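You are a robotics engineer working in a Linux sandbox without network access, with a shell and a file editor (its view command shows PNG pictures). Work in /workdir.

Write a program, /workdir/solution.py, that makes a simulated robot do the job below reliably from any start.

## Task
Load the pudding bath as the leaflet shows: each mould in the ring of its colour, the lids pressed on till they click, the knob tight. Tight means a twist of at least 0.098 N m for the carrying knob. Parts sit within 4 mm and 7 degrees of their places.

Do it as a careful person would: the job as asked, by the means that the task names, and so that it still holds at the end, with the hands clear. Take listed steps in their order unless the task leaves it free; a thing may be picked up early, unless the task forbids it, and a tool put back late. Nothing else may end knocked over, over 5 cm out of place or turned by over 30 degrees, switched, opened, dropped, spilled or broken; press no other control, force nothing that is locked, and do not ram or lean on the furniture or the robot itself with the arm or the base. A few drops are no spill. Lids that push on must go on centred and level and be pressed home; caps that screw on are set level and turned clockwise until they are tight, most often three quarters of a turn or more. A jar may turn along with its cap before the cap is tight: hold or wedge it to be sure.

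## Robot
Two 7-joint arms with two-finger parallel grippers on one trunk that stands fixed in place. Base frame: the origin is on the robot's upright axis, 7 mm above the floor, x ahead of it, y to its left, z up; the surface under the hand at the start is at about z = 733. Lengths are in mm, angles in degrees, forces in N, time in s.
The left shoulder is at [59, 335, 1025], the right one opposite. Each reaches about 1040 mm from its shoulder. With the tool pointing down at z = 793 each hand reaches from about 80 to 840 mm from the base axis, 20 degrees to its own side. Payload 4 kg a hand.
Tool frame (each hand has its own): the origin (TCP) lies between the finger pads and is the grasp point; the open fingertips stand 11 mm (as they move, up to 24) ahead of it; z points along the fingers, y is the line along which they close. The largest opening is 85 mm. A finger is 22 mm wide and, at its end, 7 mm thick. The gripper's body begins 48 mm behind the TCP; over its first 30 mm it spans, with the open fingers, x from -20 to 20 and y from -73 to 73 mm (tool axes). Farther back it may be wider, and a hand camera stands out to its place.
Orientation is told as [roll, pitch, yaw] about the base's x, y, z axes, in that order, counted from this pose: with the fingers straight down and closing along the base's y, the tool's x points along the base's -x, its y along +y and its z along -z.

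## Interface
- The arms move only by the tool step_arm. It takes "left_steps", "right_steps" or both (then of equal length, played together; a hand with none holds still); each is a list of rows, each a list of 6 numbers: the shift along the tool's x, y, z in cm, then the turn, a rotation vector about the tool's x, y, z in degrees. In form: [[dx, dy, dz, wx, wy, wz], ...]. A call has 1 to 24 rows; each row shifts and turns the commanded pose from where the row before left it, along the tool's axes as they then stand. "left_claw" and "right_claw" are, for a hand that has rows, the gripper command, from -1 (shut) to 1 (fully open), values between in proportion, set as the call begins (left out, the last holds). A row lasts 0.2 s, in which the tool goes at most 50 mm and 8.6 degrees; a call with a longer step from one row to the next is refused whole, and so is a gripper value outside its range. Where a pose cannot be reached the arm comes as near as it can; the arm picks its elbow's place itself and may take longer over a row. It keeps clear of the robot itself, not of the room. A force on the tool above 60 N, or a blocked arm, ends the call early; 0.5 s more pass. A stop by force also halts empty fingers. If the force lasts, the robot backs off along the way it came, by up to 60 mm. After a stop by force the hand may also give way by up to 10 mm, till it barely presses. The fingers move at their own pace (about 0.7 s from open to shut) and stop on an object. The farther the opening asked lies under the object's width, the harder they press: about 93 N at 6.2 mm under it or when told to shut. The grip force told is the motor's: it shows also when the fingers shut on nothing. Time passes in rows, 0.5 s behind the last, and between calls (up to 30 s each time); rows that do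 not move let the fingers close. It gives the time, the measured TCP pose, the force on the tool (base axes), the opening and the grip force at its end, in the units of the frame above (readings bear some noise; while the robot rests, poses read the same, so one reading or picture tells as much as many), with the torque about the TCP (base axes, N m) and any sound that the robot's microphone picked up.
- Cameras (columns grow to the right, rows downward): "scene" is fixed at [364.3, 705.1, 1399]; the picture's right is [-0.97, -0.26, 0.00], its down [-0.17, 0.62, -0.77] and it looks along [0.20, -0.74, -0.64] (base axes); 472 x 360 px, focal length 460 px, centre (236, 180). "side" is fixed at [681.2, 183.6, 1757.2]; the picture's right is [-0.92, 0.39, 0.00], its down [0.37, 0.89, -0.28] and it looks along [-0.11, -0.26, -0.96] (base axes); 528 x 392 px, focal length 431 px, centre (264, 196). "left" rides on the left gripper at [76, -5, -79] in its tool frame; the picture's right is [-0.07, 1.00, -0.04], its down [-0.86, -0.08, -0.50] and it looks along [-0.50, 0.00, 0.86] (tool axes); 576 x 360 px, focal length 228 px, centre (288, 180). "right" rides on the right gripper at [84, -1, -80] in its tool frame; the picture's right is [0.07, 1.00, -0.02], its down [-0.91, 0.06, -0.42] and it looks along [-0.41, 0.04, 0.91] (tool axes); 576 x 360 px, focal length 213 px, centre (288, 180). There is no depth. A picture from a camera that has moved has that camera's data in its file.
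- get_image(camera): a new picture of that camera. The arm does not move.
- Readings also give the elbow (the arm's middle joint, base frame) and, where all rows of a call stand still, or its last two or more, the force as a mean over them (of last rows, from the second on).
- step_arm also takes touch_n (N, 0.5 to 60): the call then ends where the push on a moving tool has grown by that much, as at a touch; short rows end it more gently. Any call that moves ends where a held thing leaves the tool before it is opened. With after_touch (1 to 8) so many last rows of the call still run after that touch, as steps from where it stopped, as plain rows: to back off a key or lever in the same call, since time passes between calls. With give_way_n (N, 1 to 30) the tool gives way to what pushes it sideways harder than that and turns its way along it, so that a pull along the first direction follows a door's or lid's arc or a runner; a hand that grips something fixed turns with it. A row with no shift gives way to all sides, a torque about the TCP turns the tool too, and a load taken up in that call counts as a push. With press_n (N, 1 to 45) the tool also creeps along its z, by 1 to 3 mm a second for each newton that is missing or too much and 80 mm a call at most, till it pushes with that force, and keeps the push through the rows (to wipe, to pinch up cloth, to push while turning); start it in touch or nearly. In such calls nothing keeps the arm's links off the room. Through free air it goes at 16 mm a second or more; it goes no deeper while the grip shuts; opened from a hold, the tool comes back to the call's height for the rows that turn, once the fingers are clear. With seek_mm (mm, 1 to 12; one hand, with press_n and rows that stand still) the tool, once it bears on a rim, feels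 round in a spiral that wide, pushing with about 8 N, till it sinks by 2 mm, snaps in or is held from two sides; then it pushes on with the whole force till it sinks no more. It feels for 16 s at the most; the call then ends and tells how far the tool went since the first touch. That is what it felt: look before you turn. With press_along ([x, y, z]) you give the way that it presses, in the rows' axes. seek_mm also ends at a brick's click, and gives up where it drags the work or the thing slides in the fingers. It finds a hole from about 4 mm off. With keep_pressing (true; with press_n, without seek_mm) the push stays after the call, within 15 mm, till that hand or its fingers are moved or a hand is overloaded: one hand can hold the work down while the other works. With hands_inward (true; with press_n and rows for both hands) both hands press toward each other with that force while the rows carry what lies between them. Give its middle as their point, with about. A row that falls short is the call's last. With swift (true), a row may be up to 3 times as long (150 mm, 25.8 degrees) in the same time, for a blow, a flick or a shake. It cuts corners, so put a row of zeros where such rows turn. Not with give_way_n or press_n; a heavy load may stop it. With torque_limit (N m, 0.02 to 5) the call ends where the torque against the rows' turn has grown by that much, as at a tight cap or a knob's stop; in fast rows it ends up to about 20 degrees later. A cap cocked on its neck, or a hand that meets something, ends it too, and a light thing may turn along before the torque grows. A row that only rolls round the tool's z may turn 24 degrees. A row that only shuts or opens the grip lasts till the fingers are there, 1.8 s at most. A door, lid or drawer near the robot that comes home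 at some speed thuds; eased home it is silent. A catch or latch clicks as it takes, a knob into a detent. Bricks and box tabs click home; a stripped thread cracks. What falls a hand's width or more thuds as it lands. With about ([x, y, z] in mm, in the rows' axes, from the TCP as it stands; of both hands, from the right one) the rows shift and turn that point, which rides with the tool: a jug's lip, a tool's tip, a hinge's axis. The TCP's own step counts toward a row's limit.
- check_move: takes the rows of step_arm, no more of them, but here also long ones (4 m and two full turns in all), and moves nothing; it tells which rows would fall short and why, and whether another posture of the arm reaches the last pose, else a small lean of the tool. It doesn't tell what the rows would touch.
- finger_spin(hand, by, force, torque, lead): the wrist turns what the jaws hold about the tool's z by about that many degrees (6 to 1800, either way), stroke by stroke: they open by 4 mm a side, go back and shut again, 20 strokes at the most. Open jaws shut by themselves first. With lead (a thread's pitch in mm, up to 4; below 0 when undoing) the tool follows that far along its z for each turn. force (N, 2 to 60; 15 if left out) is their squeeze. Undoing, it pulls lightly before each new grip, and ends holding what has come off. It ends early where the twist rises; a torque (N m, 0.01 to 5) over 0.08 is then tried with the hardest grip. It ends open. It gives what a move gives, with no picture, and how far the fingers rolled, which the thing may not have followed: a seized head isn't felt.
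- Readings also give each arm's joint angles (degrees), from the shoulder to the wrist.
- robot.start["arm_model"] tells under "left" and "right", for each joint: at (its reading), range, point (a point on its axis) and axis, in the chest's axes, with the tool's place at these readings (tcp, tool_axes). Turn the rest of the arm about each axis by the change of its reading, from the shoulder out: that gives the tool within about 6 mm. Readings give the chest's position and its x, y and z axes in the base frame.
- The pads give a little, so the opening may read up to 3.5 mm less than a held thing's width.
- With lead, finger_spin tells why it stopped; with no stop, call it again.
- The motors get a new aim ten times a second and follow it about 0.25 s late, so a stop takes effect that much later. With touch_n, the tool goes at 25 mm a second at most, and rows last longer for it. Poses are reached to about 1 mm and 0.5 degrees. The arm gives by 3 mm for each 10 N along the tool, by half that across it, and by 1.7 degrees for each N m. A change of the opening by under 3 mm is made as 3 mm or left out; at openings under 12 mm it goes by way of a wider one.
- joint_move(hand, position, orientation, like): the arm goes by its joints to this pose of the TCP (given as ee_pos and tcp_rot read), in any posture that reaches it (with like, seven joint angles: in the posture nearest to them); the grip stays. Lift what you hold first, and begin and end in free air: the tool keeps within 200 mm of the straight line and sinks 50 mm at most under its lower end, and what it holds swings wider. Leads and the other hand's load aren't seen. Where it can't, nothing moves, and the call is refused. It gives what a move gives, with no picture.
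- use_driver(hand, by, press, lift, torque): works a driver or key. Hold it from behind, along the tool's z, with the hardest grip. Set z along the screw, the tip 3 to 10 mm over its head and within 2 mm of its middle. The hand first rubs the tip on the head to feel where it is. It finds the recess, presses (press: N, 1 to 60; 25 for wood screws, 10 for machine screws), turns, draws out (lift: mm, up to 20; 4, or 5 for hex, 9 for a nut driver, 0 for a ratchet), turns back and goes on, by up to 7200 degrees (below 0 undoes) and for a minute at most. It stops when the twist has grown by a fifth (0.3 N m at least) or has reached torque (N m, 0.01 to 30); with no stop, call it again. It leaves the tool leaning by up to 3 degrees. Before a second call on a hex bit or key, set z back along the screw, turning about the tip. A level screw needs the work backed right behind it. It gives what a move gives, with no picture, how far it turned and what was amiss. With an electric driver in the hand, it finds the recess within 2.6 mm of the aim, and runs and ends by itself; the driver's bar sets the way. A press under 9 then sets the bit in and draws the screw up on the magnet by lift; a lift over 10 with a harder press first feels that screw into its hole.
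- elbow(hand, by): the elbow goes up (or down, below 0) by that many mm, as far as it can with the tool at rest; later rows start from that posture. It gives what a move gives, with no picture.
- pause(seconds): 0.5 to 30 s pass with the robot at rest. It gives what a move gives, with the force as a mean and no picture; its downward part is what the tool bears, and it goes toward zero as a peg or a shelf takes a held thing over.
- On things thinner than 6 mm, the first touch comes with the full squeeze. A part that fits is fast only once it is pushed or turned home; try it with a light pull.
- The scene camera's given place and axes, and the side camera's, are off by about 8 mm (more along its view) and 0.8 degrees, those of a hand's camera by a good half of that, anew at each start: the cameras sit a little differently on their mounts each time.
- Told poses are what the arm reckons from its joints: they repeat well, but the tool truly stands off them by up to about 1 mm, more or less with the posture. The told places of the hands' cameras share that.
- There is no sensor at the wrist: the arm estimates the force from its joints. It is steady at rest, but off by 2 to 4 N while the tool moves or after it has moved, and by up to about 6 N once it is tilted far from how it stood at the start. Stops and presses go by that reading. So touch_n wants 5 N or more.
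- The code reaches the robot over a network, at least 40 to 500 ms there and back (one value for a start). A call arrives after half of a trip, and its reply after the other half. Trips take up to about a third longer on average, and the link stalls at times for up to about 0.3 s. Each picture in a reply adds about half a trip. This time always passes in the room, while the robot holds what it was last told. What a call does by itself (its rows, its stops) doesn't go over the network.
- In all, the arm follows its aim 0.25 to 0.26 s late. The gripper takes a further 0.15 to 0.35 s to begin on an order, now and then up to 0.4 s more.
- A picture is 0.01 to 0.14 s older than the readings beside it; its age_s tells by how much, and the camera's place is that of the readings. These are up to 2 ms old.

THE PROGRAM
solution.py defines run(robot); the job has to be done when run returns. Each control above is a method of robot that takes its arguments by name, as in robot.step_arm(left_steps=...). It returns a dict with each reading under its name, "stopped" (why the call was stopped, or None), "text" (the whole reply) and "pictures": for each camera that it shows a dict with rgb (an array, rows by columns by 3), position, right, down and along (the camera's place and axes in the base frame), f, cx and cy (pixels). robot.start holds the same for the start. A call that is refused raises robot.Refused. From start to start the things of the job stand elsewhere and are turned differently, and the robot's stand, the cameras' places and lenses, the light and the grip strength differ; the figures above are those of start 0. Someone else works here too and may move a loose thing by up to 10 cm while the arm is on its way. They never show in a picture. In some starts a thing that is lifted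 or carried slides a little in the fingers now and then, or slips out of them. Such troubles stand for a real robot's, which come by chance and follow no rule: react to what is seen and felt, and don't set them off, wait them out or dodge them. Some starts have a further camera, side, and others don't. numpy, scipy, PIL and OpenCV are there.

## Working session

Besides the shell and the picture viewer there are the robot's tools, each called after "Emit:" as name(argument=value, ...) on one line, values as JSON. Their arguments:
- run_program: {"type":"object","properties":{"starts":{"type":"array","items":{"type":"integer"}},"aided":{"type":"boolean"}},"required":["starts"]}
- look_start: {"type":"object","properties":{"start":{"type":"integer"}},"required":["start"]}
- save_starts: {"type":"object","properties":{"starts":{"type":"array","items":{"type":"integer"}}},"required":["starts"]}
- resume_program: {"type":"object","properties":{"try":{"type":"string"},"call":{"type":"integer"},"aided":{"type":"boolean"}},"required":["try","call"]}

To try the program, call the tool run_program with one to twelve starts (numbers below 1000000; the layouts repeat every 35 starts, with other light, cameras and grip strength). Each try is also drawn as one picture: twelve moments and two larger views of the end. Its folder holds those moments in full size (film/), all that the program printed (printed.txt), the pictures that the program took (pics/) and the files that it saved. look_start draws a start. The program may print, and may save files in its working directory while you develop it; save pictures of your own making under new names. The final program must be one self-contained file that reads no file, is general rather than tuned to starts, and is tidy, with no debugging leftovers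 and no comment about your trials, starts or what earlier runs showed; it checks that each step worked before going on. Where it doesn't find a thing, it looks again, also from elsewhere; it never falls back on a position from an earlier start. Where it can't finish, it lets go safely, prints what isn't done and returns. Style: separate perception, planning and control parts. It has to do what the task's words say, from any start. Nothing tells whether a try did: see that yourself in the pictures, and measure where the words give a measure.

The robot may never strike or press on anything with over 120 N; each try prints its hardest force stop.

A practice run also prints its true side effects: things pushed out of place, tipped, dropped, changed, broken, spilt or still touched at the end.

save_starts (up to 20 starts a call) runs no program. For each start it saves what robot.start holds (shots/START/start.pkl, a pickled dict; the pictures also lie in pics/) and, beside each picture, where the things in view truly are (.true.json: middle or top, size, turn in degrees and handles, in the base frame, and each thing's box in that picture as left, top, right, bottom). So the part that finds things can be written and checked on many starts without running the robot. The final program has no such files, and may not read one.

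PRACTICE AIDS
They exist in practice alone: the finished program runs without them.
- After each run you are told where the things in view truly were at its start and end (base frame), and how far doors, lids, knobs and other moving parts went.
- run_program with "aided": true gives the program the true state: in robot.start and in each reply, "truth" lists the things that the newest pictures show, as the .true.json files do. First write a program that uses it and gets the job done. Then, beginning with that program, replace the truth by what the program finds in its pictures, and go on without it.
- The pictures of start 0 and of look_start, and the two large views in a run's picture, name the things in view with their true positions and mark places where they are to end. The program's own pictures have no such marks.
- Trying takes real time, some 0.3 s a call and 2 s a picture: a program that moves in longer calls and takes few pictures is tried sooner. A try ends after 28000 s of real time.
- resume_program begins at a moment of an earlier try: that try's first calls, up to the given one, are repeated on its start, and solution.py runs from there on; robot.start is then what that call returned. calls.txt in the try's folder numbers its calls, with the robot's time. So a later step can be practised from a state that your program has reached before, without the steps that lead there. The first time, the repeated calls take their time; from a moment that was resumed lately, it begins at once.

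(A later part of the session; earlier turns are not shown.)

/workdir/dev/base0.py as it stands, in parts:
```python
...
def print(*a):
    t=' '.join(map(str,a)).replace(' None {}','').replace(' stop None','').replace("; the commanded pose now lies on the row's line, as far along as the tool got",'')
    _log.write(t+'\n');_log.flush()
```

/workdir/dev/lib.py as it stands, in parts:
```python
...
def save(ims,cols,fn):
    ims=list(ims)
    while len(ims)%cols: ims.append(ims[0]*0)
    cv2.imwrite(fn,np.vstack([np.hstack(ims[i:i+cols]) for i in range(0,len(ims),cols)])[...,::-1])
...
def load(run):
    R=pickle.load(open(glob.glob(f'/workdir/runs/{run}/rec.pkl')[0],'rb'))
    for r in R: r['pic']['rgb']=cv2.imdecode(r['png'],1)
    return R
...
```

Emit:
run_program(starts=[195,196,197,198,199,200,201,202,203,204,205,206])

```text
start 195: the program ran to its end; ended at 1051 s after 520 calls; force stops 0; side effects: none; picture: runs/061_start195/film.png
truly, at the start (base frame, mm): black iron pan middle [624.0, 18.0, 758.0], turned -88.0 degrees; mould rack middle [739.0, 4.0, 785.0], turned -87.0 degrees; red pudding mould middle [616.0, -199.0, 763.0], turned 66.0 degrees; yellow pudding mould middle [496.0, -169.0, 763.0], turned -118.0 degrees; green pudding mould middle [447.0, 196.0, 763.0], turned 129.0 degrees; blue pudding mould middle [508.0, -82.0, 763.0], turned -122.0 degrees; mould lid middle [710.0, 358.0, 751.0], turned 175.0 degrees; mould lid middle [673.0, 255.0, 751.0], turned 105.0 degrees; mould lid middle [749.0, -279.0, 751.0], turned 160.0 degrees; mould lid middle [468.0, 78.0, 751.0], turned 32.0 degrees; carrying knob middle [461.0, -324.0, 752.0], turned 158.0 degrees; lime pick middle [592.0, -324.0, 773.0], turned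 -55.0 degrees; lime pick middle [547.0, -354.0, 773.0], turned -55.0 degrees; lime pick middle [638.0, -291.0, 773.0], turned -55.0 degrees; tasting spoon middle [623.0, -367.0, 786.0], turned -55.0 degrees; tasting spoon middle [577.0, -399.0, 786.0], turned -55.0 degrees
truly, at the end (base frame, mm): black iron pan middle [624.0, 18.0, 758.0], turned -88.0 degrees; mould rack middle [623.0, 18.0, 791.0], turned -89.0 degrees; red pudding mould middle [619.0, 133.0, 775.0], turned 35.0 degrees; yellow pudding mould middle [622.0, 68.0, 775.0], turned -92.0 degrees; green pudding mould middle [623.0, -29.0, 775.0], turned 108.0 degrees; blue pudding mould middle [627.0, -96.0, 775.0], turned -113.0 degrees; mould lid middle [627.0, -96.0, 806.0], turned 134.0 degrees; mould lid middle [619.0, 133.0, 806.0], turned 95.0 degrees; mould lid middle [623.0, -29.0, 806.0], turned -153.0 degrees; mould lid middle [622.0, 68.0, 806.0], turned 26.0 degrees; carrying knob middle [623.0, 18.0, 840.0], turned -135.0 degrees; lime pick middle [547.0, -354.0, 773.0], turned -55.0 degrees; tasting spoon middle [577.0, -399.0, 786.0], turned -55.0 degrees; orange pudding pot middle [514.0, -531.0, 766.0], turned -35.0 degrees; lime pick middle [592.0, -324.0, 773.0], turned -55.0 degrees; tasting spoon middle [623.0, -367.0, 786.0], turned -55.0 degrees
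The pudding bath is loaded.

start 196: the program ran to its end; ended at 1056 s after 474 calls; force stops 0; side effects: none; picture: runs/061_start196/film.png
truly, at the start (base frame, mm): black iron pan middle [595.0, 127.0, 763.0], turned -84.0 degrees; mould rack middle [730.0, 133.0, 789.0], turned -81.0 degrees; red pudding mould middle [423.0, 213.0, 768.0], turned 22.0 degrees; yellow pudding mould middle [460.0, -27.0, 768.0], turned -37.0 degrees; green pudding mould middle [423.0, 56.0, 768.0], turned 46.0 degrees; blue pudding mould middle [634.0, 328.0, 768.0], turned -156.0 degrees; mould lid middle [702.0, 354.0, 756.0], turned 137.0 degrees; mould lid middle [327.0, 189.0, 756.0], turned -112.0 degrees; mould lid middle [781.0, -88.0, 756.0], turned -97.0 degrees; mould lid middle [606.0, -142.0, 756.0], turned -46.0 degrees; carrying knob middle [392.0, -135.0, 757.0], turned 95.0 degrees; lime pick middle [559.0, -272.0, 777.0], turned -66.0 degrees; lime pick middle [510.0, -294.0, 777.0], turned -66.0 degrees; lime pick middle [608.0, -251.0, 777.0], turned -66.0 degrees; tasting spoon middle [580.0, -322.0, 790.0], turned -66.0 degrees; tasting spoon middle [531.0, -343.0, 790.0], turned -66.0 degrees
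truly, at the end (base frame, mm): black iron pan middle [595.0, 127.0, 763.0], turned -84.0 degrees; mould rack middle [594.0, 127.0, 795.0], turned -85.0 degrees; red pudding mould middle [582.0, 236.0, 780.0], turned 29.0 degrees; yellow pudding mould middle [591.0, 173.0, 780.0], turned -35.0 degrees; green pudding mould middle [598.0, 81.0, 780.0], turned 51.0 degrees; blue pudding mould middle [606.0, 17.0, 780.0], turned 142.0 degrees; mould lid middle [582.0, 236.0, 810.0], turned 124.0 degrees; mould lid middle [591.0, 173.0, 810.0], turned -120.0 degrees; mould lid middle [606.0, 17.0, 810.0], turned -126.0 degrees; mould lid middle [598.0, 81.0, 810.0], turned -18.0 degrees; carrying knob middle [594.0, 127.0, 842.0], turned 1.0 degrees; tasting spoon middle [531.0, -343.0, 790.0], turned -66.0 degrees; orange pudding pot middle [501.0, -429.0, 771.0], turned -63.0 degrees; lime pick middle [510.0, -294.0, 777.0], turned -66.0 degrees; tasting spoon middle [580.0, -322.0, 790.0], turned -66.0 degrees; lime pick middle [559.0, -272.0, 777.0], turned -66.0 degrees
The pudding bath is loaded.

start 197: the program ran to its end; ended at 977 s after 503 calls; force stops 0; side effects: none; picture: runs/061_start197/film.png
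truly, at the start (base frame, mm): black iron pan middle [648.0, 62.0, 756.0], turned -88.0 degrees; mould rack middle [752.0, 79.0, 783.0], turned -87.0 degrees; red pudding mould middle [361.0, 114.0, 761.0], turned 74.0 degrees; yellow pudding mould middle [553.0, 148.0, 761.0], turned -71.0 degrees; green pudding mould middle [445.0, -118.0, 761.0], turned -14.0 degrees; blue pudding mould middle [448.0, 114.0, 761.0], turned 171.0 degrees; mould lid middle [425.0, 271.0, 749.0], turned -142.0 degrees; mould lid middle [694.0, 299.0, 749.0], turned 80.0 degrees; mould lid middle [708.0, -153.0, 749.0], turned -99.0 degrees; mould lid middle [620.0, -217.0, 749.0], turned -135.0 degrees; carrying knob middle [788.0, -209.0, 750.0], turned 16.0 degrees; lime pick middle [584.0, -299.0, 771.0], turned -96.0 degrees; tasting spoon middle [580.0, -351.0, 784.0], turned -96.0 degrees; lime pick middle [639.0, -304.0, 771.0], turned -96.0 degrees; tasting spoon middle [635.0, -356.0, 784.0], turned -96.0 degrees; lime pick middle [694.0, -310.0, 771.0], turned -96.0 degrees
truly, at the end (base frame, mm): black iron pan middle [648.0, 62.0, 756.0], turned -88.0 degrees; mould rack middle [648.0, 60.0, 788.0], turned -88.0 degrees; red pudding mould middle [644.0, 171.0, 773.0], turned 84.0 degrees; yellow pudding mould middle [647.0, 108.0, 773.0], turned -93.0 degrees; green pudding mould middle [648.0, 13.0, 773.0], turned 6.0 degrees; blue pudding mould middle [652.0, -52.0, 773.0], turned 159.0 degrees; mould lid middle [652.0, -52.0, 803.0], turned -165.0 degrees; mould lid middle [644.0, 171.0, 803.0], turned 72.0 degrees; mould lid middle [647.0, 108.0, 803.0], turned -63.0 degrees; mould lid middle [648.0, 13.0, 803.0], turned -105.0 degrees; carrying knob middle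 [648.0, 60.0, 836.0], turned -40.0 degrees; orange pudding pot middle [511.0, -474.0, 764.0], turned -53.0 degrees; tasting spoon middle [580.0, -351.0, 784.0], turned -96.0 degrees; lime pick middle [584.0, -299.0, 771.0], turned -96.0 degrees; tasting spoon middle [635.0, -356.0, 784.0], turned -96.0 degrees; pink pudding pot middle [527.0, -579.0, 764.0], turned -119.0 degrees
The pudding bath is loaded.

start 198: the program ran to its end; ended at 952 s after 487 calls; force stops 0; side effects: none; picture: runs/061_start198/film.png
truly, at the start (base frame, mm): black iron pan middle [642.0, 57.0, 760.0], turned -93.0 degrees; mould rack middle [745.0, 72.0, 788.0], turned -94.0 degrees; red pudding mould middle [797.0, -209.0, 765.0], turned 138.0 degrees; yellow pudding mould middle [608.0, 335.0, 765.0], turned -33.0 degrees; green pudding mould middle [560.0, 191.0, 765.0], turned 100.0 degrees; blue pudding mould middle [545.0, 28.0, 765.0], turned 67.0 degrees; mould lid middle [454.0, 149.0, 753.0], turned -178.0 degrees; mould lid middle [435.0, 39.0, 753.0], turned 17.0 degrees; mould lid middle [470.0, -116.0, 753.0], turned 26.0 degrees; mould lid middle [563.0, -178.0, 753.0], turned -162.0 degrees; carrying knob middle [456.0, 307.0, 754.0], turned 41.0 degrees; lime pick middle [626.0, -293.0, 774.0], turned -66.0 degrees; lime pick middle [576.0, -315.0, 774.0], turned -67.0 degrees; lime pick middle [677.0, -271.0, 774.0], turned -67.0 degrees; tasting spoon middle [647.0, -340.0, 787.0], turned -67.0 degrees; tasting spoon middle [597.0, -362.0, 787.0], turned -67.0 degrees
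truly, at the end (base frame, mm): black iron pan middle [642.0, 57.0, 760.0], turned -93.0 degrees; mould rack middle [641.0, 57.0, 793.0], turned -93.0 degrees; red pudding mould middle [646.0, 171.0, 777.0], turned -164.0 degrees; yellow pudding mould middle [644.0, 104.0, 777.0], turned -86.0 degrees; green pudding mould middle [639.0, 9.0, 777.0], turned 70.0 degrees; blue pudding mould middle [636.0, -56.0, 777.0], turned 72.0 degrees; mould lid middle [646.0, 171.0, 808.0], turned -175.0 degrees; mould lid middle [644.0, 104.0, 808.0], turned 15.0 degrees; mould lid middle [636.0, -56.0, 808.0], turned 20.0 degrees; mould lid middle [639.0, 9.0, 808.0], turned -143.0 degrees; carrying knob middle [641.0, 57.0, 842.0], turned -130.0 degrees; orange pudding pot middle [469.0, -434.0, 766.0], turned -145.0 degrees; tasting spoon middle [597.0, -362.0, 787.0], turned -67.0 degrees; pink pudding pot middle [458.0, -573.0, 766.0], turned -82.0 degrees; lime pick middle [626.0, -293.0, 774.0], turned -66.0 degrees; tasting spoon middle [647.0, -340.0, 787.0], turned -67.0 degrees
The pudding bath is loaded.

start 199: the program ran to its end; ended at 917 s after 504 calls; force stops 0; side effects: none; picture: runs/061_start199/film.png
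truly, at the start (base frame, mm): black iron pan middle [660.0, -139.0, 755.0], turned 82.0 degrees; mould rack middle [769.0, -132.0, 783.0], turned -97.0 degrees; red pudding mould middle [525.0, -206.0, 760.0], turned -151.0 degrees; yellow pudding mould middle [690.0, 113.0, 760.0], turned 175.0 degrees; green pudding mould middle [419.0, -156.0, 760.0], turned -150.0 degrees; blue pudding mould middle [501.0, -90.0, 760.0], turned 46.0 degrees; mould lid middle [544.0, 59.0, 748.0], turned -32.0 degrees; mould lid middle [570.0, -45.0, 748.0], turned 78.0 degrees; mould lid middle [350.0, -284.0, 748.0], turned 138.0 degrees; mould lid middle [540.0, -404.0, 748.0], turned 32.0 degrees; carrying knob middle [665.0, -397.0, 749.0], turned 84.0 degrees; lime pick middle [566.0, -502.0, 770.0], turned -105.0 degrees; tasting spoon middle [550.0, -555.0, 784.0], turned -105.0 degrees; lime pick middle [618.0, -518.0, 770.0], turned -105.0 degrees; tasting spoon middle [605.0, -570.0, 784.0], turned -105.0 degrees; lime pick middle [675.0, -533.0, 770.0], turned -105.0 degrees
truly, at the end (base frame, mm): black iron pan middle [660.0, -139.0, 755.0], turned 82.0 degrees; mould rack middle [659.0, -139.0, 789.0], turned -98.0 degrees; red pudding mould middle [676.0, -24.0, 773.0], turned -146.0 degrees; yellow pudding mould middle [668.0, -90.0, 773.0], turned 140.0 degrees; green pudding mould middle [651.0, -188.0, 773.0], turned -147.0 degrees; blue pudding mould middle [643.0, -254.0, 773.0], turned 52.0 degrees; mould lid middle [668.0, -90.0, 804.0], turned -41.0 degrees; mould lid middle [676.0, -24.0, 804.0], turned 74.0 degrees; mould lid middle [643.0, -254.0, 804.0], turned 134.0 degrees; mould lid middle [651.0, -188.0, 804.0], turned 85.0 degrees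; carrying knob middle [659.0, -139.0, 839.0], turned 94.0 degrees; orange pudding pot middle [456.0, -612.0, 761.0], turned -48.0 degrees; spoon caddy middle [613.0, -541.0, 745.0], turned -105.0 degrees; lime pick middle [675.0, -533.0, 770.0], turned -105.0 degrees
Mishap: the views of the rack do not agree.
The pudding bath is loaded.

start 200: the program ran to its end; ended at 1215 s after 669 calls; force stops 0; side effects: none; picture: runs/061_start200/film.png
truly, at the start (base frame, mm): black iron pan middle [618.0, 62.0, 753.0], turned -88.0 degrees; mould rack middle [750.0, 39.0, 780.0], turned -99.0 degrees; red pudding mould middle [512.0, -42.0, 758.0], turned -53.0 degrees; yellow pudding mould middle [749.0, 323.0, 758.0], turned 0.0 degrees; green pudding mould middle [490.0, 91.0, 758.0], turned 31.0 degrees; blue pudding mould middle [401.0, -67.0, 758.0], turned -101.0 degrees; mould lid middle [474.0, 216.0, 747.0], turned 170.0 degrees; mould lid middle [678.0, 299.0, 747.0], turned -101.0 degrees; mould lid middle [418.0, -175.0, 747.0], turned -22.0 degrees; mould lid middle [728.0, -152.0, 747.0], turned -52.0 degrees; carrying knob middle [834.0, -185.0, 747.0], turned -129.0 degrees; lime pick middle [534.0, -259.0, 770.0], turned -96.0 degrees; tasting spoon middle [528.0, -316.0, 783.0], turned -96.0 degrees; lime pick middle [592.0, -265.0, 770.0], turned -96.0 degrees; tasting spoon middle [586.0, -322.0, 783.0], turned -96.0 degrees; lime pick middle [649.0, -274.0, 770.0], turned -96.0 degrees
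truly, at the end (base frame, mm): black iron pan middle [618.0, 62.0, 753.0], turned -88.0 degrees; mould rack middle [618.0, 62.0, 786.0], turned -88.0 degrees; red pudding mould middle [613.0, 172.0, 770.0], turned -30.0 degrees; yellow pudding mould middle [617.0, 108.0, 770.0], turned -42.0 degrees; green pudding mould middle [618.0, 14.0, 770.0], turned 22.0 degrees; blue pudding mould middle [623.0, -50.0, 770.0], turned -96.0 degrees; mould lid middle [617.0, 108.0, 800.0], turned 147.0 degrees; mould lid middle [613.0, 172.0, 800.0], turned -108.0 degrees; mould lid middle [623.0, -50.0, 800.0], turned -23.0 degrees; mould lid middle [618.0, 14.0, 800.0], turned -70.0 degrees; carrying knob middle [618.0, 62.0, 833.0], turned 55.0 degrees; orange pudding pot middle [485.0, -450.0, 758.0], turned -129.0 degrees; tasting spoon middle [528.0, -316.0, 783.0], turned -96.0 degrees; pink pudding pot middle [460.0, -543.0, 758.0], turned -150.0 degrees; lime pick middle [534.0, -259.0, 770.0], turned -96.0 degrees; tasting spoon middle [586.0, -322.0, 783.0], turned -96.0 degrees
The pudding bath is loaded.

start 201: the program ran to its end; ended at 889 s after 476 calls; force stops 0; side effects: none; picture: runs/061_start201/film.png
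truly, at the start (base frame, mm): black iron pan middle [662.0, 33.0, 766.0], turned -90.0 degrees; mould rack middle [774.0, 49.0, 795.0], turned -87.0 degrees; red pudding mould middle [569.0, -19.0, 772.0], turned 138.0 degrees; yellow pudding mould middle [428.0, -76.0, 772.0], turned -133.0 degrees; green pudding mould middle [382.0, 105.0, 772.0], turned 48.0 degrees; blue pudding mould middle [563.0, 73.0, 772.0], turned 50.0 degrees; mould lid middle [860.0, -197.0, 759.0], turned 114.0 degrees; mould lid middle [468.0, 9.0, 759.0], turned 6.0 degrees; mould lid middle [511.0, -238.0, 759.0], turned 12.0 degrees; mould lid middle [754.0, -234.0, 759.0], turned -26.0 degrees; carrying knob middle [445.0, 208.0, 760.0], turned -167.0 degrees; lime pick middle [652.0, -282.0, 781.0], turned -41.0 degrees; lime pick middle [615.0, -324.0, 781.0], turned -41.0 degrees; lime pick middle [575.0, -369.0, 781.0], turned -41.0 degrees; tasting spoon middle [690.0, -318.0, 794.0], turned -41.0 degrees; tasting spoon middle [653.0, -360.0, 794.0], turned -41.0 degrees
truly, at the end (base frame, mm): black iron pan middle [662.0, 33.0, 766.0], turned -90.0 degrees; mould rack middle [662.0, 33.0, 801.0], turned -91.0 degrees; red pudding mould middle [662.0, 153.0, 785.0], turned 150.0 degrees; yellow pudding mould middle [662.0, 83.0, 785.0], turned -126.0 degrees; green pudding mould middle [662.0, -18.0, 785.0], turned 46.0 degrees; blue pudding mould middle [662.0, -87.0, 785.0], turned 51.0 degrees; mould lid middle [662.0, -87.0, 817.0], turned 125.0 degrees; mould lid middle [662.0, 153.0, 817.0], turned 27.0 degrees; mould lid middle [662.0, -18.0, 817.0], turned 29.0 degrees; mould lid middle [662.0, 83.0, 817.0], turned 88.0 degrees; carrying knob middle [662.0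, 33.0, 852.0], turned 27.0 degrees; lime pick middle [575.0, -369.0, 781.0], turned -41.0 degrees; tasting spoon middle [616.0, -402.0, 794.0], turned -41.0 degrees; orange pudding pot middle [549.0, -534.0, 770.0], turned -34.0 degrees; lime pick middle [615.0, -324.0, 781.0], turned -41.0 degrees; tasting spoon middle [653.0, -360.0, 794.0], turned -41.0 degrees
The pudding bath is loaded.

start 202: the program ran to its end; ended at 1183 s after 572 calls; force stops 0; side effects: none; picture: runs/061_start202/film.png
truly, at the start (base frame, mm): black iron pan middle [640.0, -22.0, 767.0], turned -87.0 degrees; mould rack middle [757.0, 206.0, 793.0], turned 83.0 degrees; red pudding mould middle [458.0, 106.0, 771.0], turned -105.0 degrees; yellow pudding mould middle [461.0, -184.0, 771.0], turned -15.0 degrees; green pudding mould middle [526.0, -45.0, 771.0], turned 169.0 degrees; blue pudding mould middle [503.0, 296.0, 771.0], turned -37.0 degrees; mould lid middle [786.0, -72.0, 760.0], turned -129.0 degrees; mould lid middle [404.0, 194.0, 760.0], turned 14.0 degrees; mould lid middle [568.0, 264.0, 760.0], turned -89.0 degrees; mould lid middle [445.0, -75.0, 760.0], turned -143.0 degrees; carrying knob middle [724.0, -245.0, 761.0], turned -1.0 degrees; lime pick middle [571.0, -311.0, 783.0], turned -45.0 degrees; lime pick middle [530.0, -351.0, 783.0], turned -45.0 degrees; lime pick middle [611.0, -270.0, 783.0], turned -45.0 degrees; tasting spoon middle [609.0, -348.0, 797.0], turned -45.0 degrees; tasting spoon middle [568.0, -388.0, 797.0], turned -45.0 degrees
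truly, at the end (base frame, mm): black iron pan middle [640.0, -22.0, 767.0], turned -87.0 degrees; mould rack middle [640.0, -22.0, 799.0], turned -87.0 degrees; red pudding mould middle [634.0, 89.0, 784.0], turned -99.0 degrees; yellow pudding mould middle [638.0, 24.0, 784.0], turned 19.0 degrees; green pudding mould middle [642.0, -69.0, 784.0], turned -170.0 degrees; blue pudding mould middle [646.0, -132.0, 784.0], turned -66.0 degrees; mould lid middle [638.0, 24.0, 813.0], turned -117.0 degrees; mould lid middle [646.0, -132.0, 813.0], turned -17.0 degrees; mould lid middle [634.0, 89.0, 813.0], turned -104.0 degrees; mould lid middle [642.0, -69.0, 813.0], turned -139.0 degrees; carrying knob middle [640.0, -22.0, 846.0], turned 13.0 degrees; lime pick middle [530.0, -351.0, 783.0], turned -45.0 degrees; tasting spoon middle [568.0, -388.0, 797.0], turned -45.0 degrees; orange pudding pot middle [524.0, -459.0, 775.0], turned -135.0 degrees; lime pick middle [571.0, -311.0, 783.0], turned -45.0 degrees; tasting spoon middle [609.0, -348.0, 797.0], turned -45.0 degrees
Mishap: the green mould slipped out of the fingers.
The pudding bath is loaded.

start 203: the program ran to its end; ended at 1058 s after 518 calls; force stops 0; side effects: none; picture: runs/061_start203/film.png
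truly, at the start (base frame, mm): black iron pan middle [676.0, 24.0, 754.0], turned -86.0 degrees; mould rack middle [789.0, 29.0, 783.0], turned -84.0 degrees; red pudding mould middle [445.0, 46.0, 759.0], turned 15.0 degrees; yellow pudding mould middle [569.0, 43.0, 759.0], turned -157.0 degrees; green pudding mould middle [515.0, -106.0, 759.0], turned 47.0 degrees; blue pudding mould middle [727.0, 280.0, 759.0], turned 65.0 degrees; mould lid middle [552.0, 214.0, 747.0], turned 128.0 degrees; mould lid middle [483.0, 276.0, 747.0], turned 25.0 degrees; mould lid middle [639.0, -208.0, 747.0], turned 84.0 degrees; mould lid middle [853.0, -272.0, 747.0], turned 20.0 degrees; carrying knob middle [771.0, -222.0, 748.0], turned 126.0 degrees; lime pick middle [667.0, -334.0, 768.0], turned -76.0 degrees; tasting spoon middle [678.0, -387.0, 781.0], turned -76.0 degrees; lime pick middle [719.0, -323.0, 768.0], turned -76.0 degrees; tasting spoon middle [732.0, -374.0, 781.0], turned -76.0 degrees; orange pudding pot middle [590.0, -497.0, 760.0], turned -93.0 degrees
truly, at the end (base frame, mm): black iron pan middle [675.0, 25.0, 754.0], turned -88.0 degrees; mould rack middle [675.0, 25.0, 789.0], turned -88.0 degrees; red pudding mould middle [669.0, 144.0, 772.0], turned 26.0 degrees; yellow pudding mould middle [674.0, 75.0, 772.0], turned -171.0 degrees; green pudding mould middle [677.0, -27.0, 772.0], turned 62.0 degrees; blue pudding mould middle [681.0, -94.0, 772.0], turned 69.0 degrees; mould lid middle [669.0, 144.0, 805.0], turned 130.0 degrees; mould lid middle [674.0, 75.0, 805.0], turned -10.0 degrees; mould lid middle [677.0, -27.0, 805.0], turned 110.0 degrees; mould lid middle [681.0, -94.0, 805.0], turned 70.0 degrees; carrying knob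 middle [675.0, 25.0, 840.0], turned -91.0 degrees; orange pudding pot middle [590.0, -497.0, 760.0], turned -93.0 degrees; lime pick middle [667.0, -334.0, 768.0], turned -76.0 degrees; pink pudding pot middle [593.0, -570.0, 760.0], turned -91.0 degrees; tasting spoon middle [678.0, -387.0, 781.0], turned -76.0 degrees; lime pick middle [719.0, -323.0, 768.0], turned -76.0 degrees
Mishap: the views of the rack do not agree.
The pudding bath is loaded.

start 204: the program ran to its end; ended at 1118 s after 604 calls; force stops 0; side effects: none; picture: runs/061_start204/film.png
truly, at the start (base frame, mm): black iron pan middle [674.0, 23.0, 765.0], turned -81.0 degrees; mould rack middle [800.0, 11.0, 792.0], turned -91.0 degrees; red pudding mould middle [573.0, -124.0, 770.0], turned 69.0 degrees; yellow pudding mould middle [545.0, 128.0, 770.0], turned 107.0 degrees; green pudding mould middle [444.0, -267.0, 770.0], turned 46.0 degrees; blue pudding mould middle [488.0, 171.0, 770.0], turned -92.0 degrees; mould lid middle [565.0, 251.0, 759.0], turned 110.0 degrees; mould lid middle [735.0, -197.0, 759.0], turned -91.0 degrees; mould lid middle [527.0, -257.0, 759.0], turned 176.0 degrees; mould lid middle [628.0, -289.0, 759.0], turned 9.0 degrees; carrying knob middle [461.0, 0.0, 759.0], turned -4.0 degrees; lime pick middle [575.0, -372.0, 779.0], turned -94.0 degrees; lime pick middle [629.0, -376.0, 779.0], turned -94.0 degrees; tasting spoon middle [573.0, -423.0, 792.0], turned -94.0 degrees; tasting spoon middle [627.0, -426.0, 792.0], turned -94.0 degrees; lime pick middle [683.0, -379.0, 779.0], turned -94.0 degrees
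truly, at the end (base frame, mm): black iron pan middle [674.0, 23.0, 765.0], turned -81.0 degrees; mould rack middle [673.0, 24.0, 798.0], turned -82.0 degrees; red pudding mould middle [658.0, 134.0, 782.0], turned 89.0 degrees; yellow pudding mould middle [666.0, 72.0, 782.0], turned 104.0 degrees; green pudding mould middle [681.0, -22.0, 782.0], turned 94.0 degrees; blue pudding mould middle [690.0, -85.0, 782.0], turned -91.0 degrees; mould lid middle [658.0, 134.0, 812.0], turned 100.0 degrees; mould lid middle [666.0, 72.0, 812.0], turned -37.0 degrees; mould lid middle [690.0, -85.0, 812.0], turned -173.0 degrees; mould lid middle [681.0, -22.0, 812.0], turned 46.0 degrees; carrying knob middle [673.0, 24.0, 845.0], turned 88.0 degrees; tasting spoon middle [573.0, -423.0, 792.0], turned -94.0 degrees; lime pick middle [575.0, -372.0, 779.0], turned -94.0 degrees; orange pudding pot middle [529.0, -524.0, 771.0], turned -152.0 degrees; tasting spoon middle [627.0, -426.0, 792.0], turned -94.0 degrees; lime pick middle [629.0, -376.0, 779.0], turned -94.0 degrees
Mishap: the views of the rack do not agree.
The pudding bath is loaded.

start 205: the program ran to its end; ended at 872 s after 461 calls; force stops 0; side effects: none; picture: runs/061_start205/film.png
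truly, at the start (base frame, mm): black iron pan middle [639.0, 10.0, 758.0], turned -93.0 degrees; mould rack middle [751.0, 26.0, 787.0], turned -88.0 degrees; red pudding mould middle [341.0, -68.0, 763.0], turned 176.0 degrees; yellow pudding mould middle [377.0, 51.0, 763.0], turned 67.0 degrees; green pudding mould middle [530.0, 197.0, 763.0], turned -61.0 degrees; blue pudding mould middle [664.0, 251.0, 763.0], turned 74.0 degrees; mould lid middle [715.0, -213.0, 751.0], turned 62.0 degrees; mould lid middle [498.0, 109.0, 751.0], turned -162.0 degrees; mould lid middle [462.0, -167.0, 751.0], turned 117.0 degrees; mould lid middle [556.0, -264.0, 751.0], turned -73.0 degrees; carrying knob middle [550.0, 40.0, 752.0], turned 100.0 degrees; lime pick middle [579.0, -375.0, 772.0], turned -88.0 degrees; lime pick middle [632.0, -375.0, 772.0], turned -88.0 degrees; tasting spoon middle [579.0, -429.0, 785.0], turned -88.0 degrees; tasting spoon middle [635.0, -427.0, 785.0], turned -88.0 degrees; lime pick middle [688.0, -373.0, 772.0], turned -88.0 degrees
truly, at the end (base frame, mm): black iron pan middle [639.0, 10.0, 758.0], turned -93.0 degrees; mould rack middle [639.0, 9.0, 792.0], turned -94.0 degrees; red pudding mould middle [646.0, 127.0, 776.0], turned -154.0 degrees; yellow pudding mould middle [642.0, 59.0, 776.0], turned 61.0 degrees; green pudding mould middle [635.0, -39.0, 776.0], turned -85.0 degrees; blue pudding mould middle [632.0, -107.0, 776.0], turned 35.0 degrees; mould lid middle [642.0, 59.0, 808.0], turned 95.0 degrees; mould lid middle [646.0, 127.0, 808.0], turned -163.0 degrees; mould lid middle [635.0, -39.0, 808.0], turned 124.0 degrees; mould lid middle [632.0, -107.0, 808.0], turned -73.0 degrees; carrying knob middle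 [639.0, 9.0, 842.0], turned -169.0 degrees; orange pudding pot middle [452.0, -490.0, 763.0], turned -75.0 degrees; spoon caddy middle [634.0, -398.0, 748.0], turned -88.0 degrees; pink pudding pot middle [423.0, -644.0, 763.0], turned -100.0 degrees; lime pick middle [688.0, -373.0, 772.0], turned -88.0 degrees; tasting spoon middle [690.0, -425.0, 785.0], turned -88.0 degrees
The pudding bath is loaded.

start 206: the program ran to its end; ended at 1033 s after 477 calls; force stops 0; side effects: none; picture: runs/061_start206/film.png
truly, at the start (base frame, mm): black iron pan middle [611.0, -20.0, 750.0], turned -69.0 degrees; mould rack middle [747.0, 13.0, 777.0], turned 97.0 degrees; red pudding mould middle [642.0, 222.0, 754.0], turned 16.0 degrees; yellow pudding mould middle [504.0, -77.0, 754.0], turned -134.0 degrees; green pudding mould middle [435.0, -146.0, 754.0], turned 76.0 degrees; blue pudding mould middle [445.0, 19.0, 754.0], turned -179.0 degrees; mould lid middle [371.0, 86.0, 743.0], turned -44.0 degrees; mould lid middle [449.0, 181.0, 743.0], turned 72.0 degrees; mould lid middle [571.0, -322.0, 743.0], turned 14.0 degrees; mould lid middle [721.0, -254.0, 743.0], turned -163.0 degrees; carrying knob middle [650.0, -338.0, 744.0], turned 144.0 degrees; lime pick middle [590.0, -428.0, 765.0], turned -71.0 degrees; lime pick middle [642.0, -412.0, 765.0], turned -71.0 degrees; tasting spoon middle [606.0, -481.0, 778.0], turned -71.0 degrees; tasting spoon middle [659.0, -462.0, 778.0], turned -71.0 degrees; lime pick middle [695.0, -394.0, 765.0], turned -71.0 degrees
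truly, at the end (base frame, mm): black iron pan middle [611.0, -20.0, 750.0], turned -69.0 degrees; mould rack middle [611.0, -20.0, 782.0], turned -70.0 degrees; red pudding mould middle [571.0, 85.0, 767.0], turned -2.0 degrees; yellow pudding mould middle [595.0, 24.0, 767.0], turned -126.0 degrees; green pudding mould middle [626.0, -65.0, 767.0], turned 110.0 degrees; blue pudding mould middle [650.0, -126.0, 767.0], turned -160.0 degrees; mould lid middle [595.0, 24.0, 797.0], turned -35.0 degrees; mould lid middle [571.0, 85.0, 797.0], turned 65.0 degrees; mould lid middle [650.0, -126.0, 797.0], turned 32.0 degrees; mould lid middle [626.0, -65.0, 797.0], turned -168.0 degrees; carrying knob middle [611.0, -20.0, 831.0], turned -169.0 degrees; lime pick middle [590.0, -428.0, 765.0], turned -71.0 degrees; tasting spoon middle [606.0, -481.0, 778.0], turned -71.0 degrees; lime pick middle [642.0, -412.0, 765.0], turned -71.0 degrees; orange pudding pot middle [551.0, -586.0, 756.0], turned -68.0 degrees; spoon caddy middle [650.0, -435.0, 740.0], turned -71.0 degrees
The pudding bath is loaded.
```

```bash
cd /workdir/dev; cat > meas4.py <<'E'
import numpy as np
x=np.array([-118.7,-50.3,50.3,118.7])
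# pan, rack, moulds, z of (rack, mould, lid, knob)
D={195:([624,18,-88],[623,18,-89],[[619,133],[622,68],[623,-29],[627,-96]],(791,775,806,840)),
196:([595,127,-84],[594,127,-85],[[582,236],[591,173],[598,81],[606,17]],(795,780,810,842)),
197:([648,62,-88],[648,60,-88],[[644,171],[647,108],[648,13],[652,-52]],(788,773,803,836)),
198:([642,57,-93],[641,57,-93],[[646,171],[644,104],[639,9],[636,-56]],(793,777,808,842)),
199:([660,-139,-98],[659,-139,-98],[[676,-24],[668,-90],[651,-188],[643,-254]],(789,773,804,839)),
200:([618,62,-88],[618,62,-88],[[613,172],[617,108],[618,14],[623,-50]],(786,770,800,833)),
201:([662,33,-90],[662,33,-91],[[662,153],[662,83],[662,-18],[662,-87]],(801,785,817,852)),
202:([640,-22,-87],[640,-22,-87],[[634,89],[638,24],[642,-69],[646,-132]],(799,784,813,846)),
203:([675,25,-88],[675,25,-88],[[669,144],[674,75],[677,-27],[681,-94]],(789,772,805,840)),
204:([674,23,-81],[673,24,-82],[[658,134],[666,72],[681,-22],[690,-85]],(798,782,812,845)),
205:([639,10,-93],[639,9,-94],[[646,127],[642,59],[635,-39],[632,-107]],(792,776,808,842)),
206:([611,-20,-69],[611,-20,-70],[[571,85],[595,24],[626,-65],[650,-126]],(782,767,797,831))}
for k,(p,r,m,z) in D.items():
    m=np.array(m,float);s=np.linalg.norm(m[0]-m[3])/abs(x[0]-x[3]);a=np.radians(p[2])
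    ideal=np.array(p[:2])+s*x[:,None]*[np.cos(a),np.sin(a)]
    print(k,'rack off %.1f mm %d deg'%(np.hypot(r[0]-p[0],r[1]-p[1]),r[2]-p[2]),'moulds off',np.linalg.norm(m-ideal,axis=1).round(1),'lid over mould %.1f knob over rack %.1f (nominal)'%((z[2]-z[1])/s,(z[3]-z[0])/s))
E
python3 meas4.py
cd ..; python3 -c "
from PIL import Image,ImageDraw
im=Image.new('RGB',(1200,3*305))
import glob
for j,s in enumerate((199,203,204)):
    fs=sorted(glob.glob(f'runs/061_start{s}/film/*.png'));print([f.split('/')[-1] for f in fs])
    for i,f in enumerate((fs[0],fs[3],fs[-1])):
        p=Image.open(f).convert('RGB').resize((400,305));ImageDraw.Draw(p).text((4,4),f'{s} '+f.split('/')[-1],fill='yellow');im.paste(p,(i*400,j*305))
im.save('dev/look061.png')
"
```

```text
195 rack off 1.0 mm -1 deg moulds off [1.1 1.5 3.1 1.1] lid over mould 32.1 knob over rack 50.8 (nominal)
196 rack off 1.0 mm -1 deg moulds off [1.6 1.  1.9 0.7] lid over mould 32.3 knob over rack 50.6 (nominal)
197 rack off 2.0 mm 0 deg moulds off [2.5 1.4 2.4 2.5] lid over mould 31.9 knob over rack 51.1 (nominal)
198 rack off 1.0 mm 0 deg moulds off [2.  1.2 0.5 0.5] lid over mould 32.4 knob over rack 51.2 (nominal)
199 rack off 1.0 mm 0 deg moulds off [0.2 1.2 2.2 0.8] lid over mould 31.7 knob over rack 51.1 (nominal)
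200 rack off 0.0 mm 0 deg moulds off [1.5 1.2 1.9 1.5] lid over mould 32.0 knob over rack 50.2 (nominal)
201 rack off 0.0 mm -1 deg moulds off [0.  0.9 0.1 0. ] lid over mould 31.7 knob over rack 50.4 (nominal)
202 rack off 0.0 mm 0 deg moulds off [0.5 0.9 0.5 0.6] lid over mould 31.1 knob over rack 50.4 (nominal)
203 rack off 0.0 mm 0 deg moulds off [1.8 0.9 1.6 1.8] lid over mould 32.9 knob over rack 50.8 (nominal)
204 rack off 1.4 mm -1 deg moulds off [2.1 2.8 1.4 1.8] lid over mould 32.2 knob over rack 50.4 (nominal)
205 rack off 1.0 mm -1 deg moulds off [0.9 0.7 1.5 0.9] lid over mould 32.4 knob over rack 50.6 (nominal)
206 rack off 0.0 mm -1 deg moulds off [0.4 1.2 2.2 1.6] lid over mould 31.6 knob over rack 51.6 (nominal)
['00_0s.png', '01_39s.png', '02_71s.png', '03_108s.png', '04_161s.png', '05_227s.png', '06_286s.png', '07_394s.png', '08_543s.png', '09_714s.png', '10_796s.png', '11_917s.png']
['00_0s.png', '01_37s.png', '02_75s.png', '03_113s.png', '04_168s.png', '05_238s.png', '06_368s.png', '07_505s.png', '08_657s.png', '09_773s.png', '10_902s.png', '11_1058s.png']
['00_0s.png', '01_37s.png', '02_78s.png', '03_132s.png', '04_189s.png', '05_262s.png', '06_369s.png', '07_511s.png', '08_668s.png', '09_833s.png', '10_979s.png', '11_1118s.png']
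```

View /workdir/dev/look061.png

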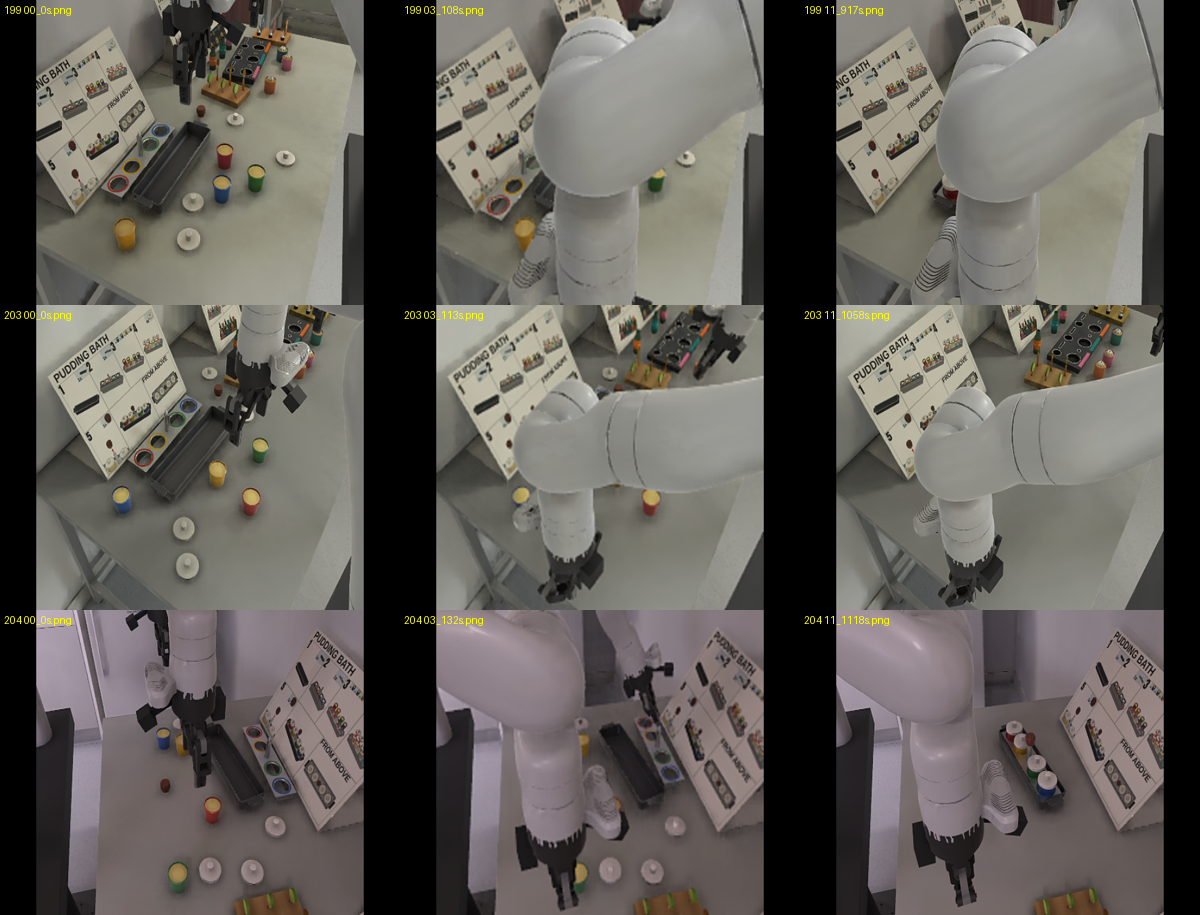

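```bash
cd /workdir; cat > dev/endviews.py <<'E'
from PIL import Image,ImageDraw
import glob,os,json,numpy as np
def pics(s):
    fs=[f for f in glob.glob(f'runs/061_start{s}/pics/*.png') if 'left' in f or 'right' in f]
    return sorted(fs,key=lambda f:int(os.path.basename(f).split('_')[0]))[2:]
im=Image.new('RGB',(1536,720))
for i,s in enumerate(range(195,207)):
    p=Image.open(pics(s)[-1]).convert('RGB').resize((384,240));ImageDraw.Draw(p).text((4,4),str(s),fill='yellow');im.paste(p,((i%4)*384,(i//4)*240))
im.save('dev/ends061.png')
im=Image.new('RGB',(1536,640))
for i,s in enumerate((199,203,204)):
    fs=pics(s)
    for j,k in enumerate((4,27)):
        p=Image.open(fs[k]).convert('RGB').resize((512,320));ImageDraw.Draw(p).text((4,4),f'{s} {os.path.basename(fs[k])} '+str(json.load(open(fs[k][:-3]+'json'))['position']),fill='yellow');im.paste(p,(i*512,j*320))
im.save('dev/racks061.png')
E
python3 dev/endviews.py; cmp solution.py runs/061_start206/solution.py && echo same
```

```text
same
```

View /workdir/dev/ends061.png

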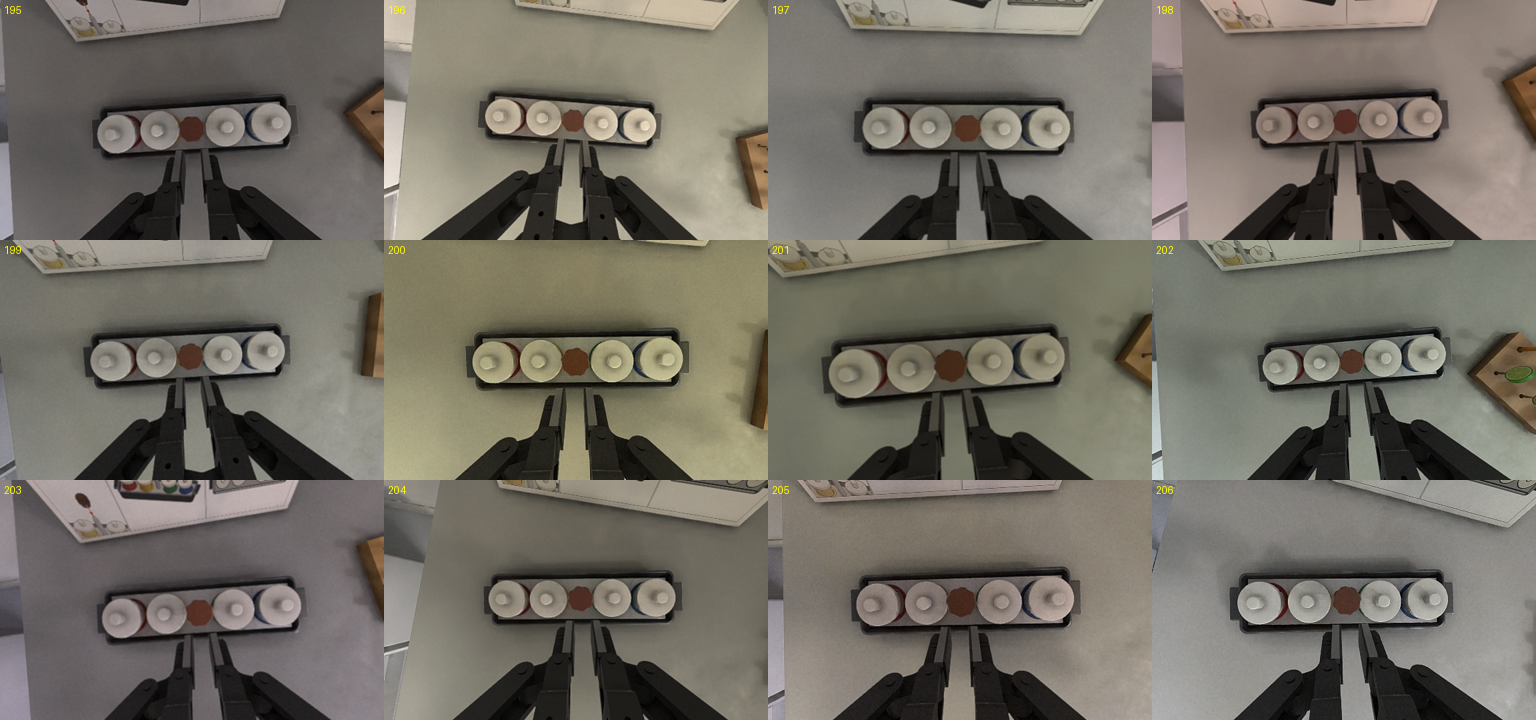

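View /workdir/dev/racks061.png

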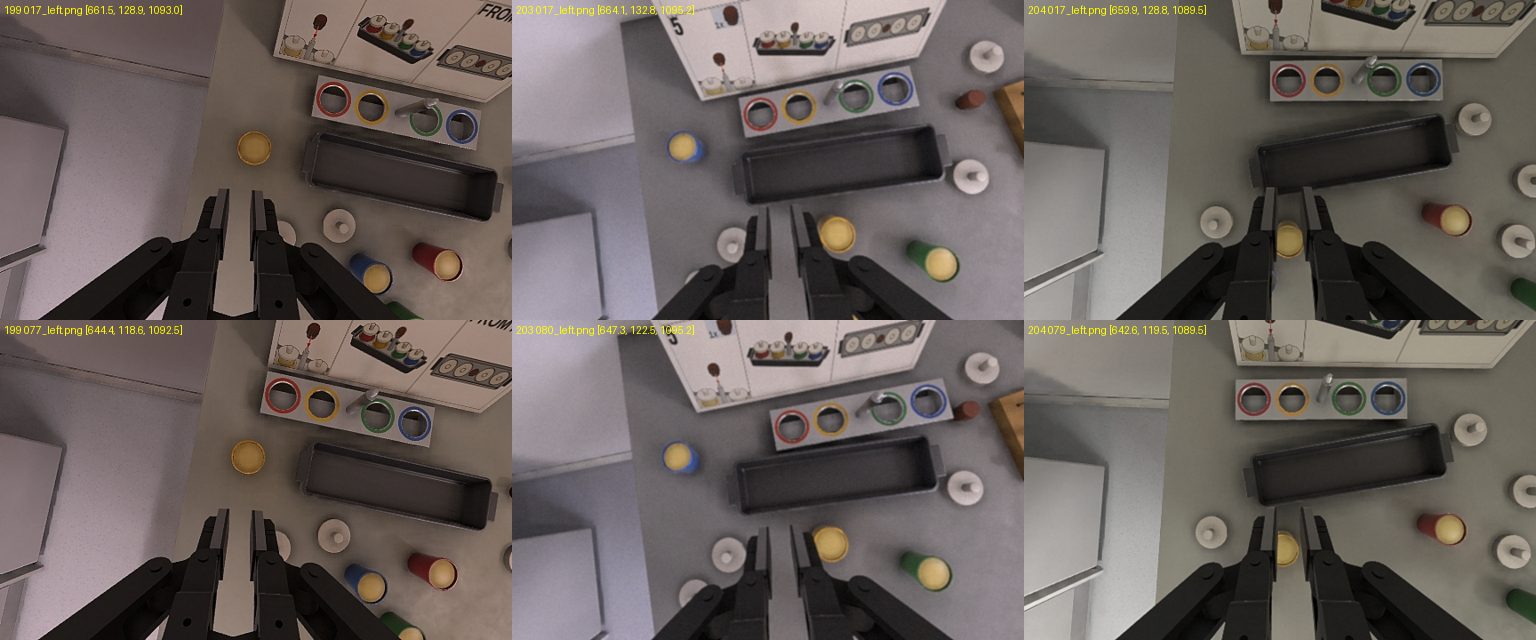

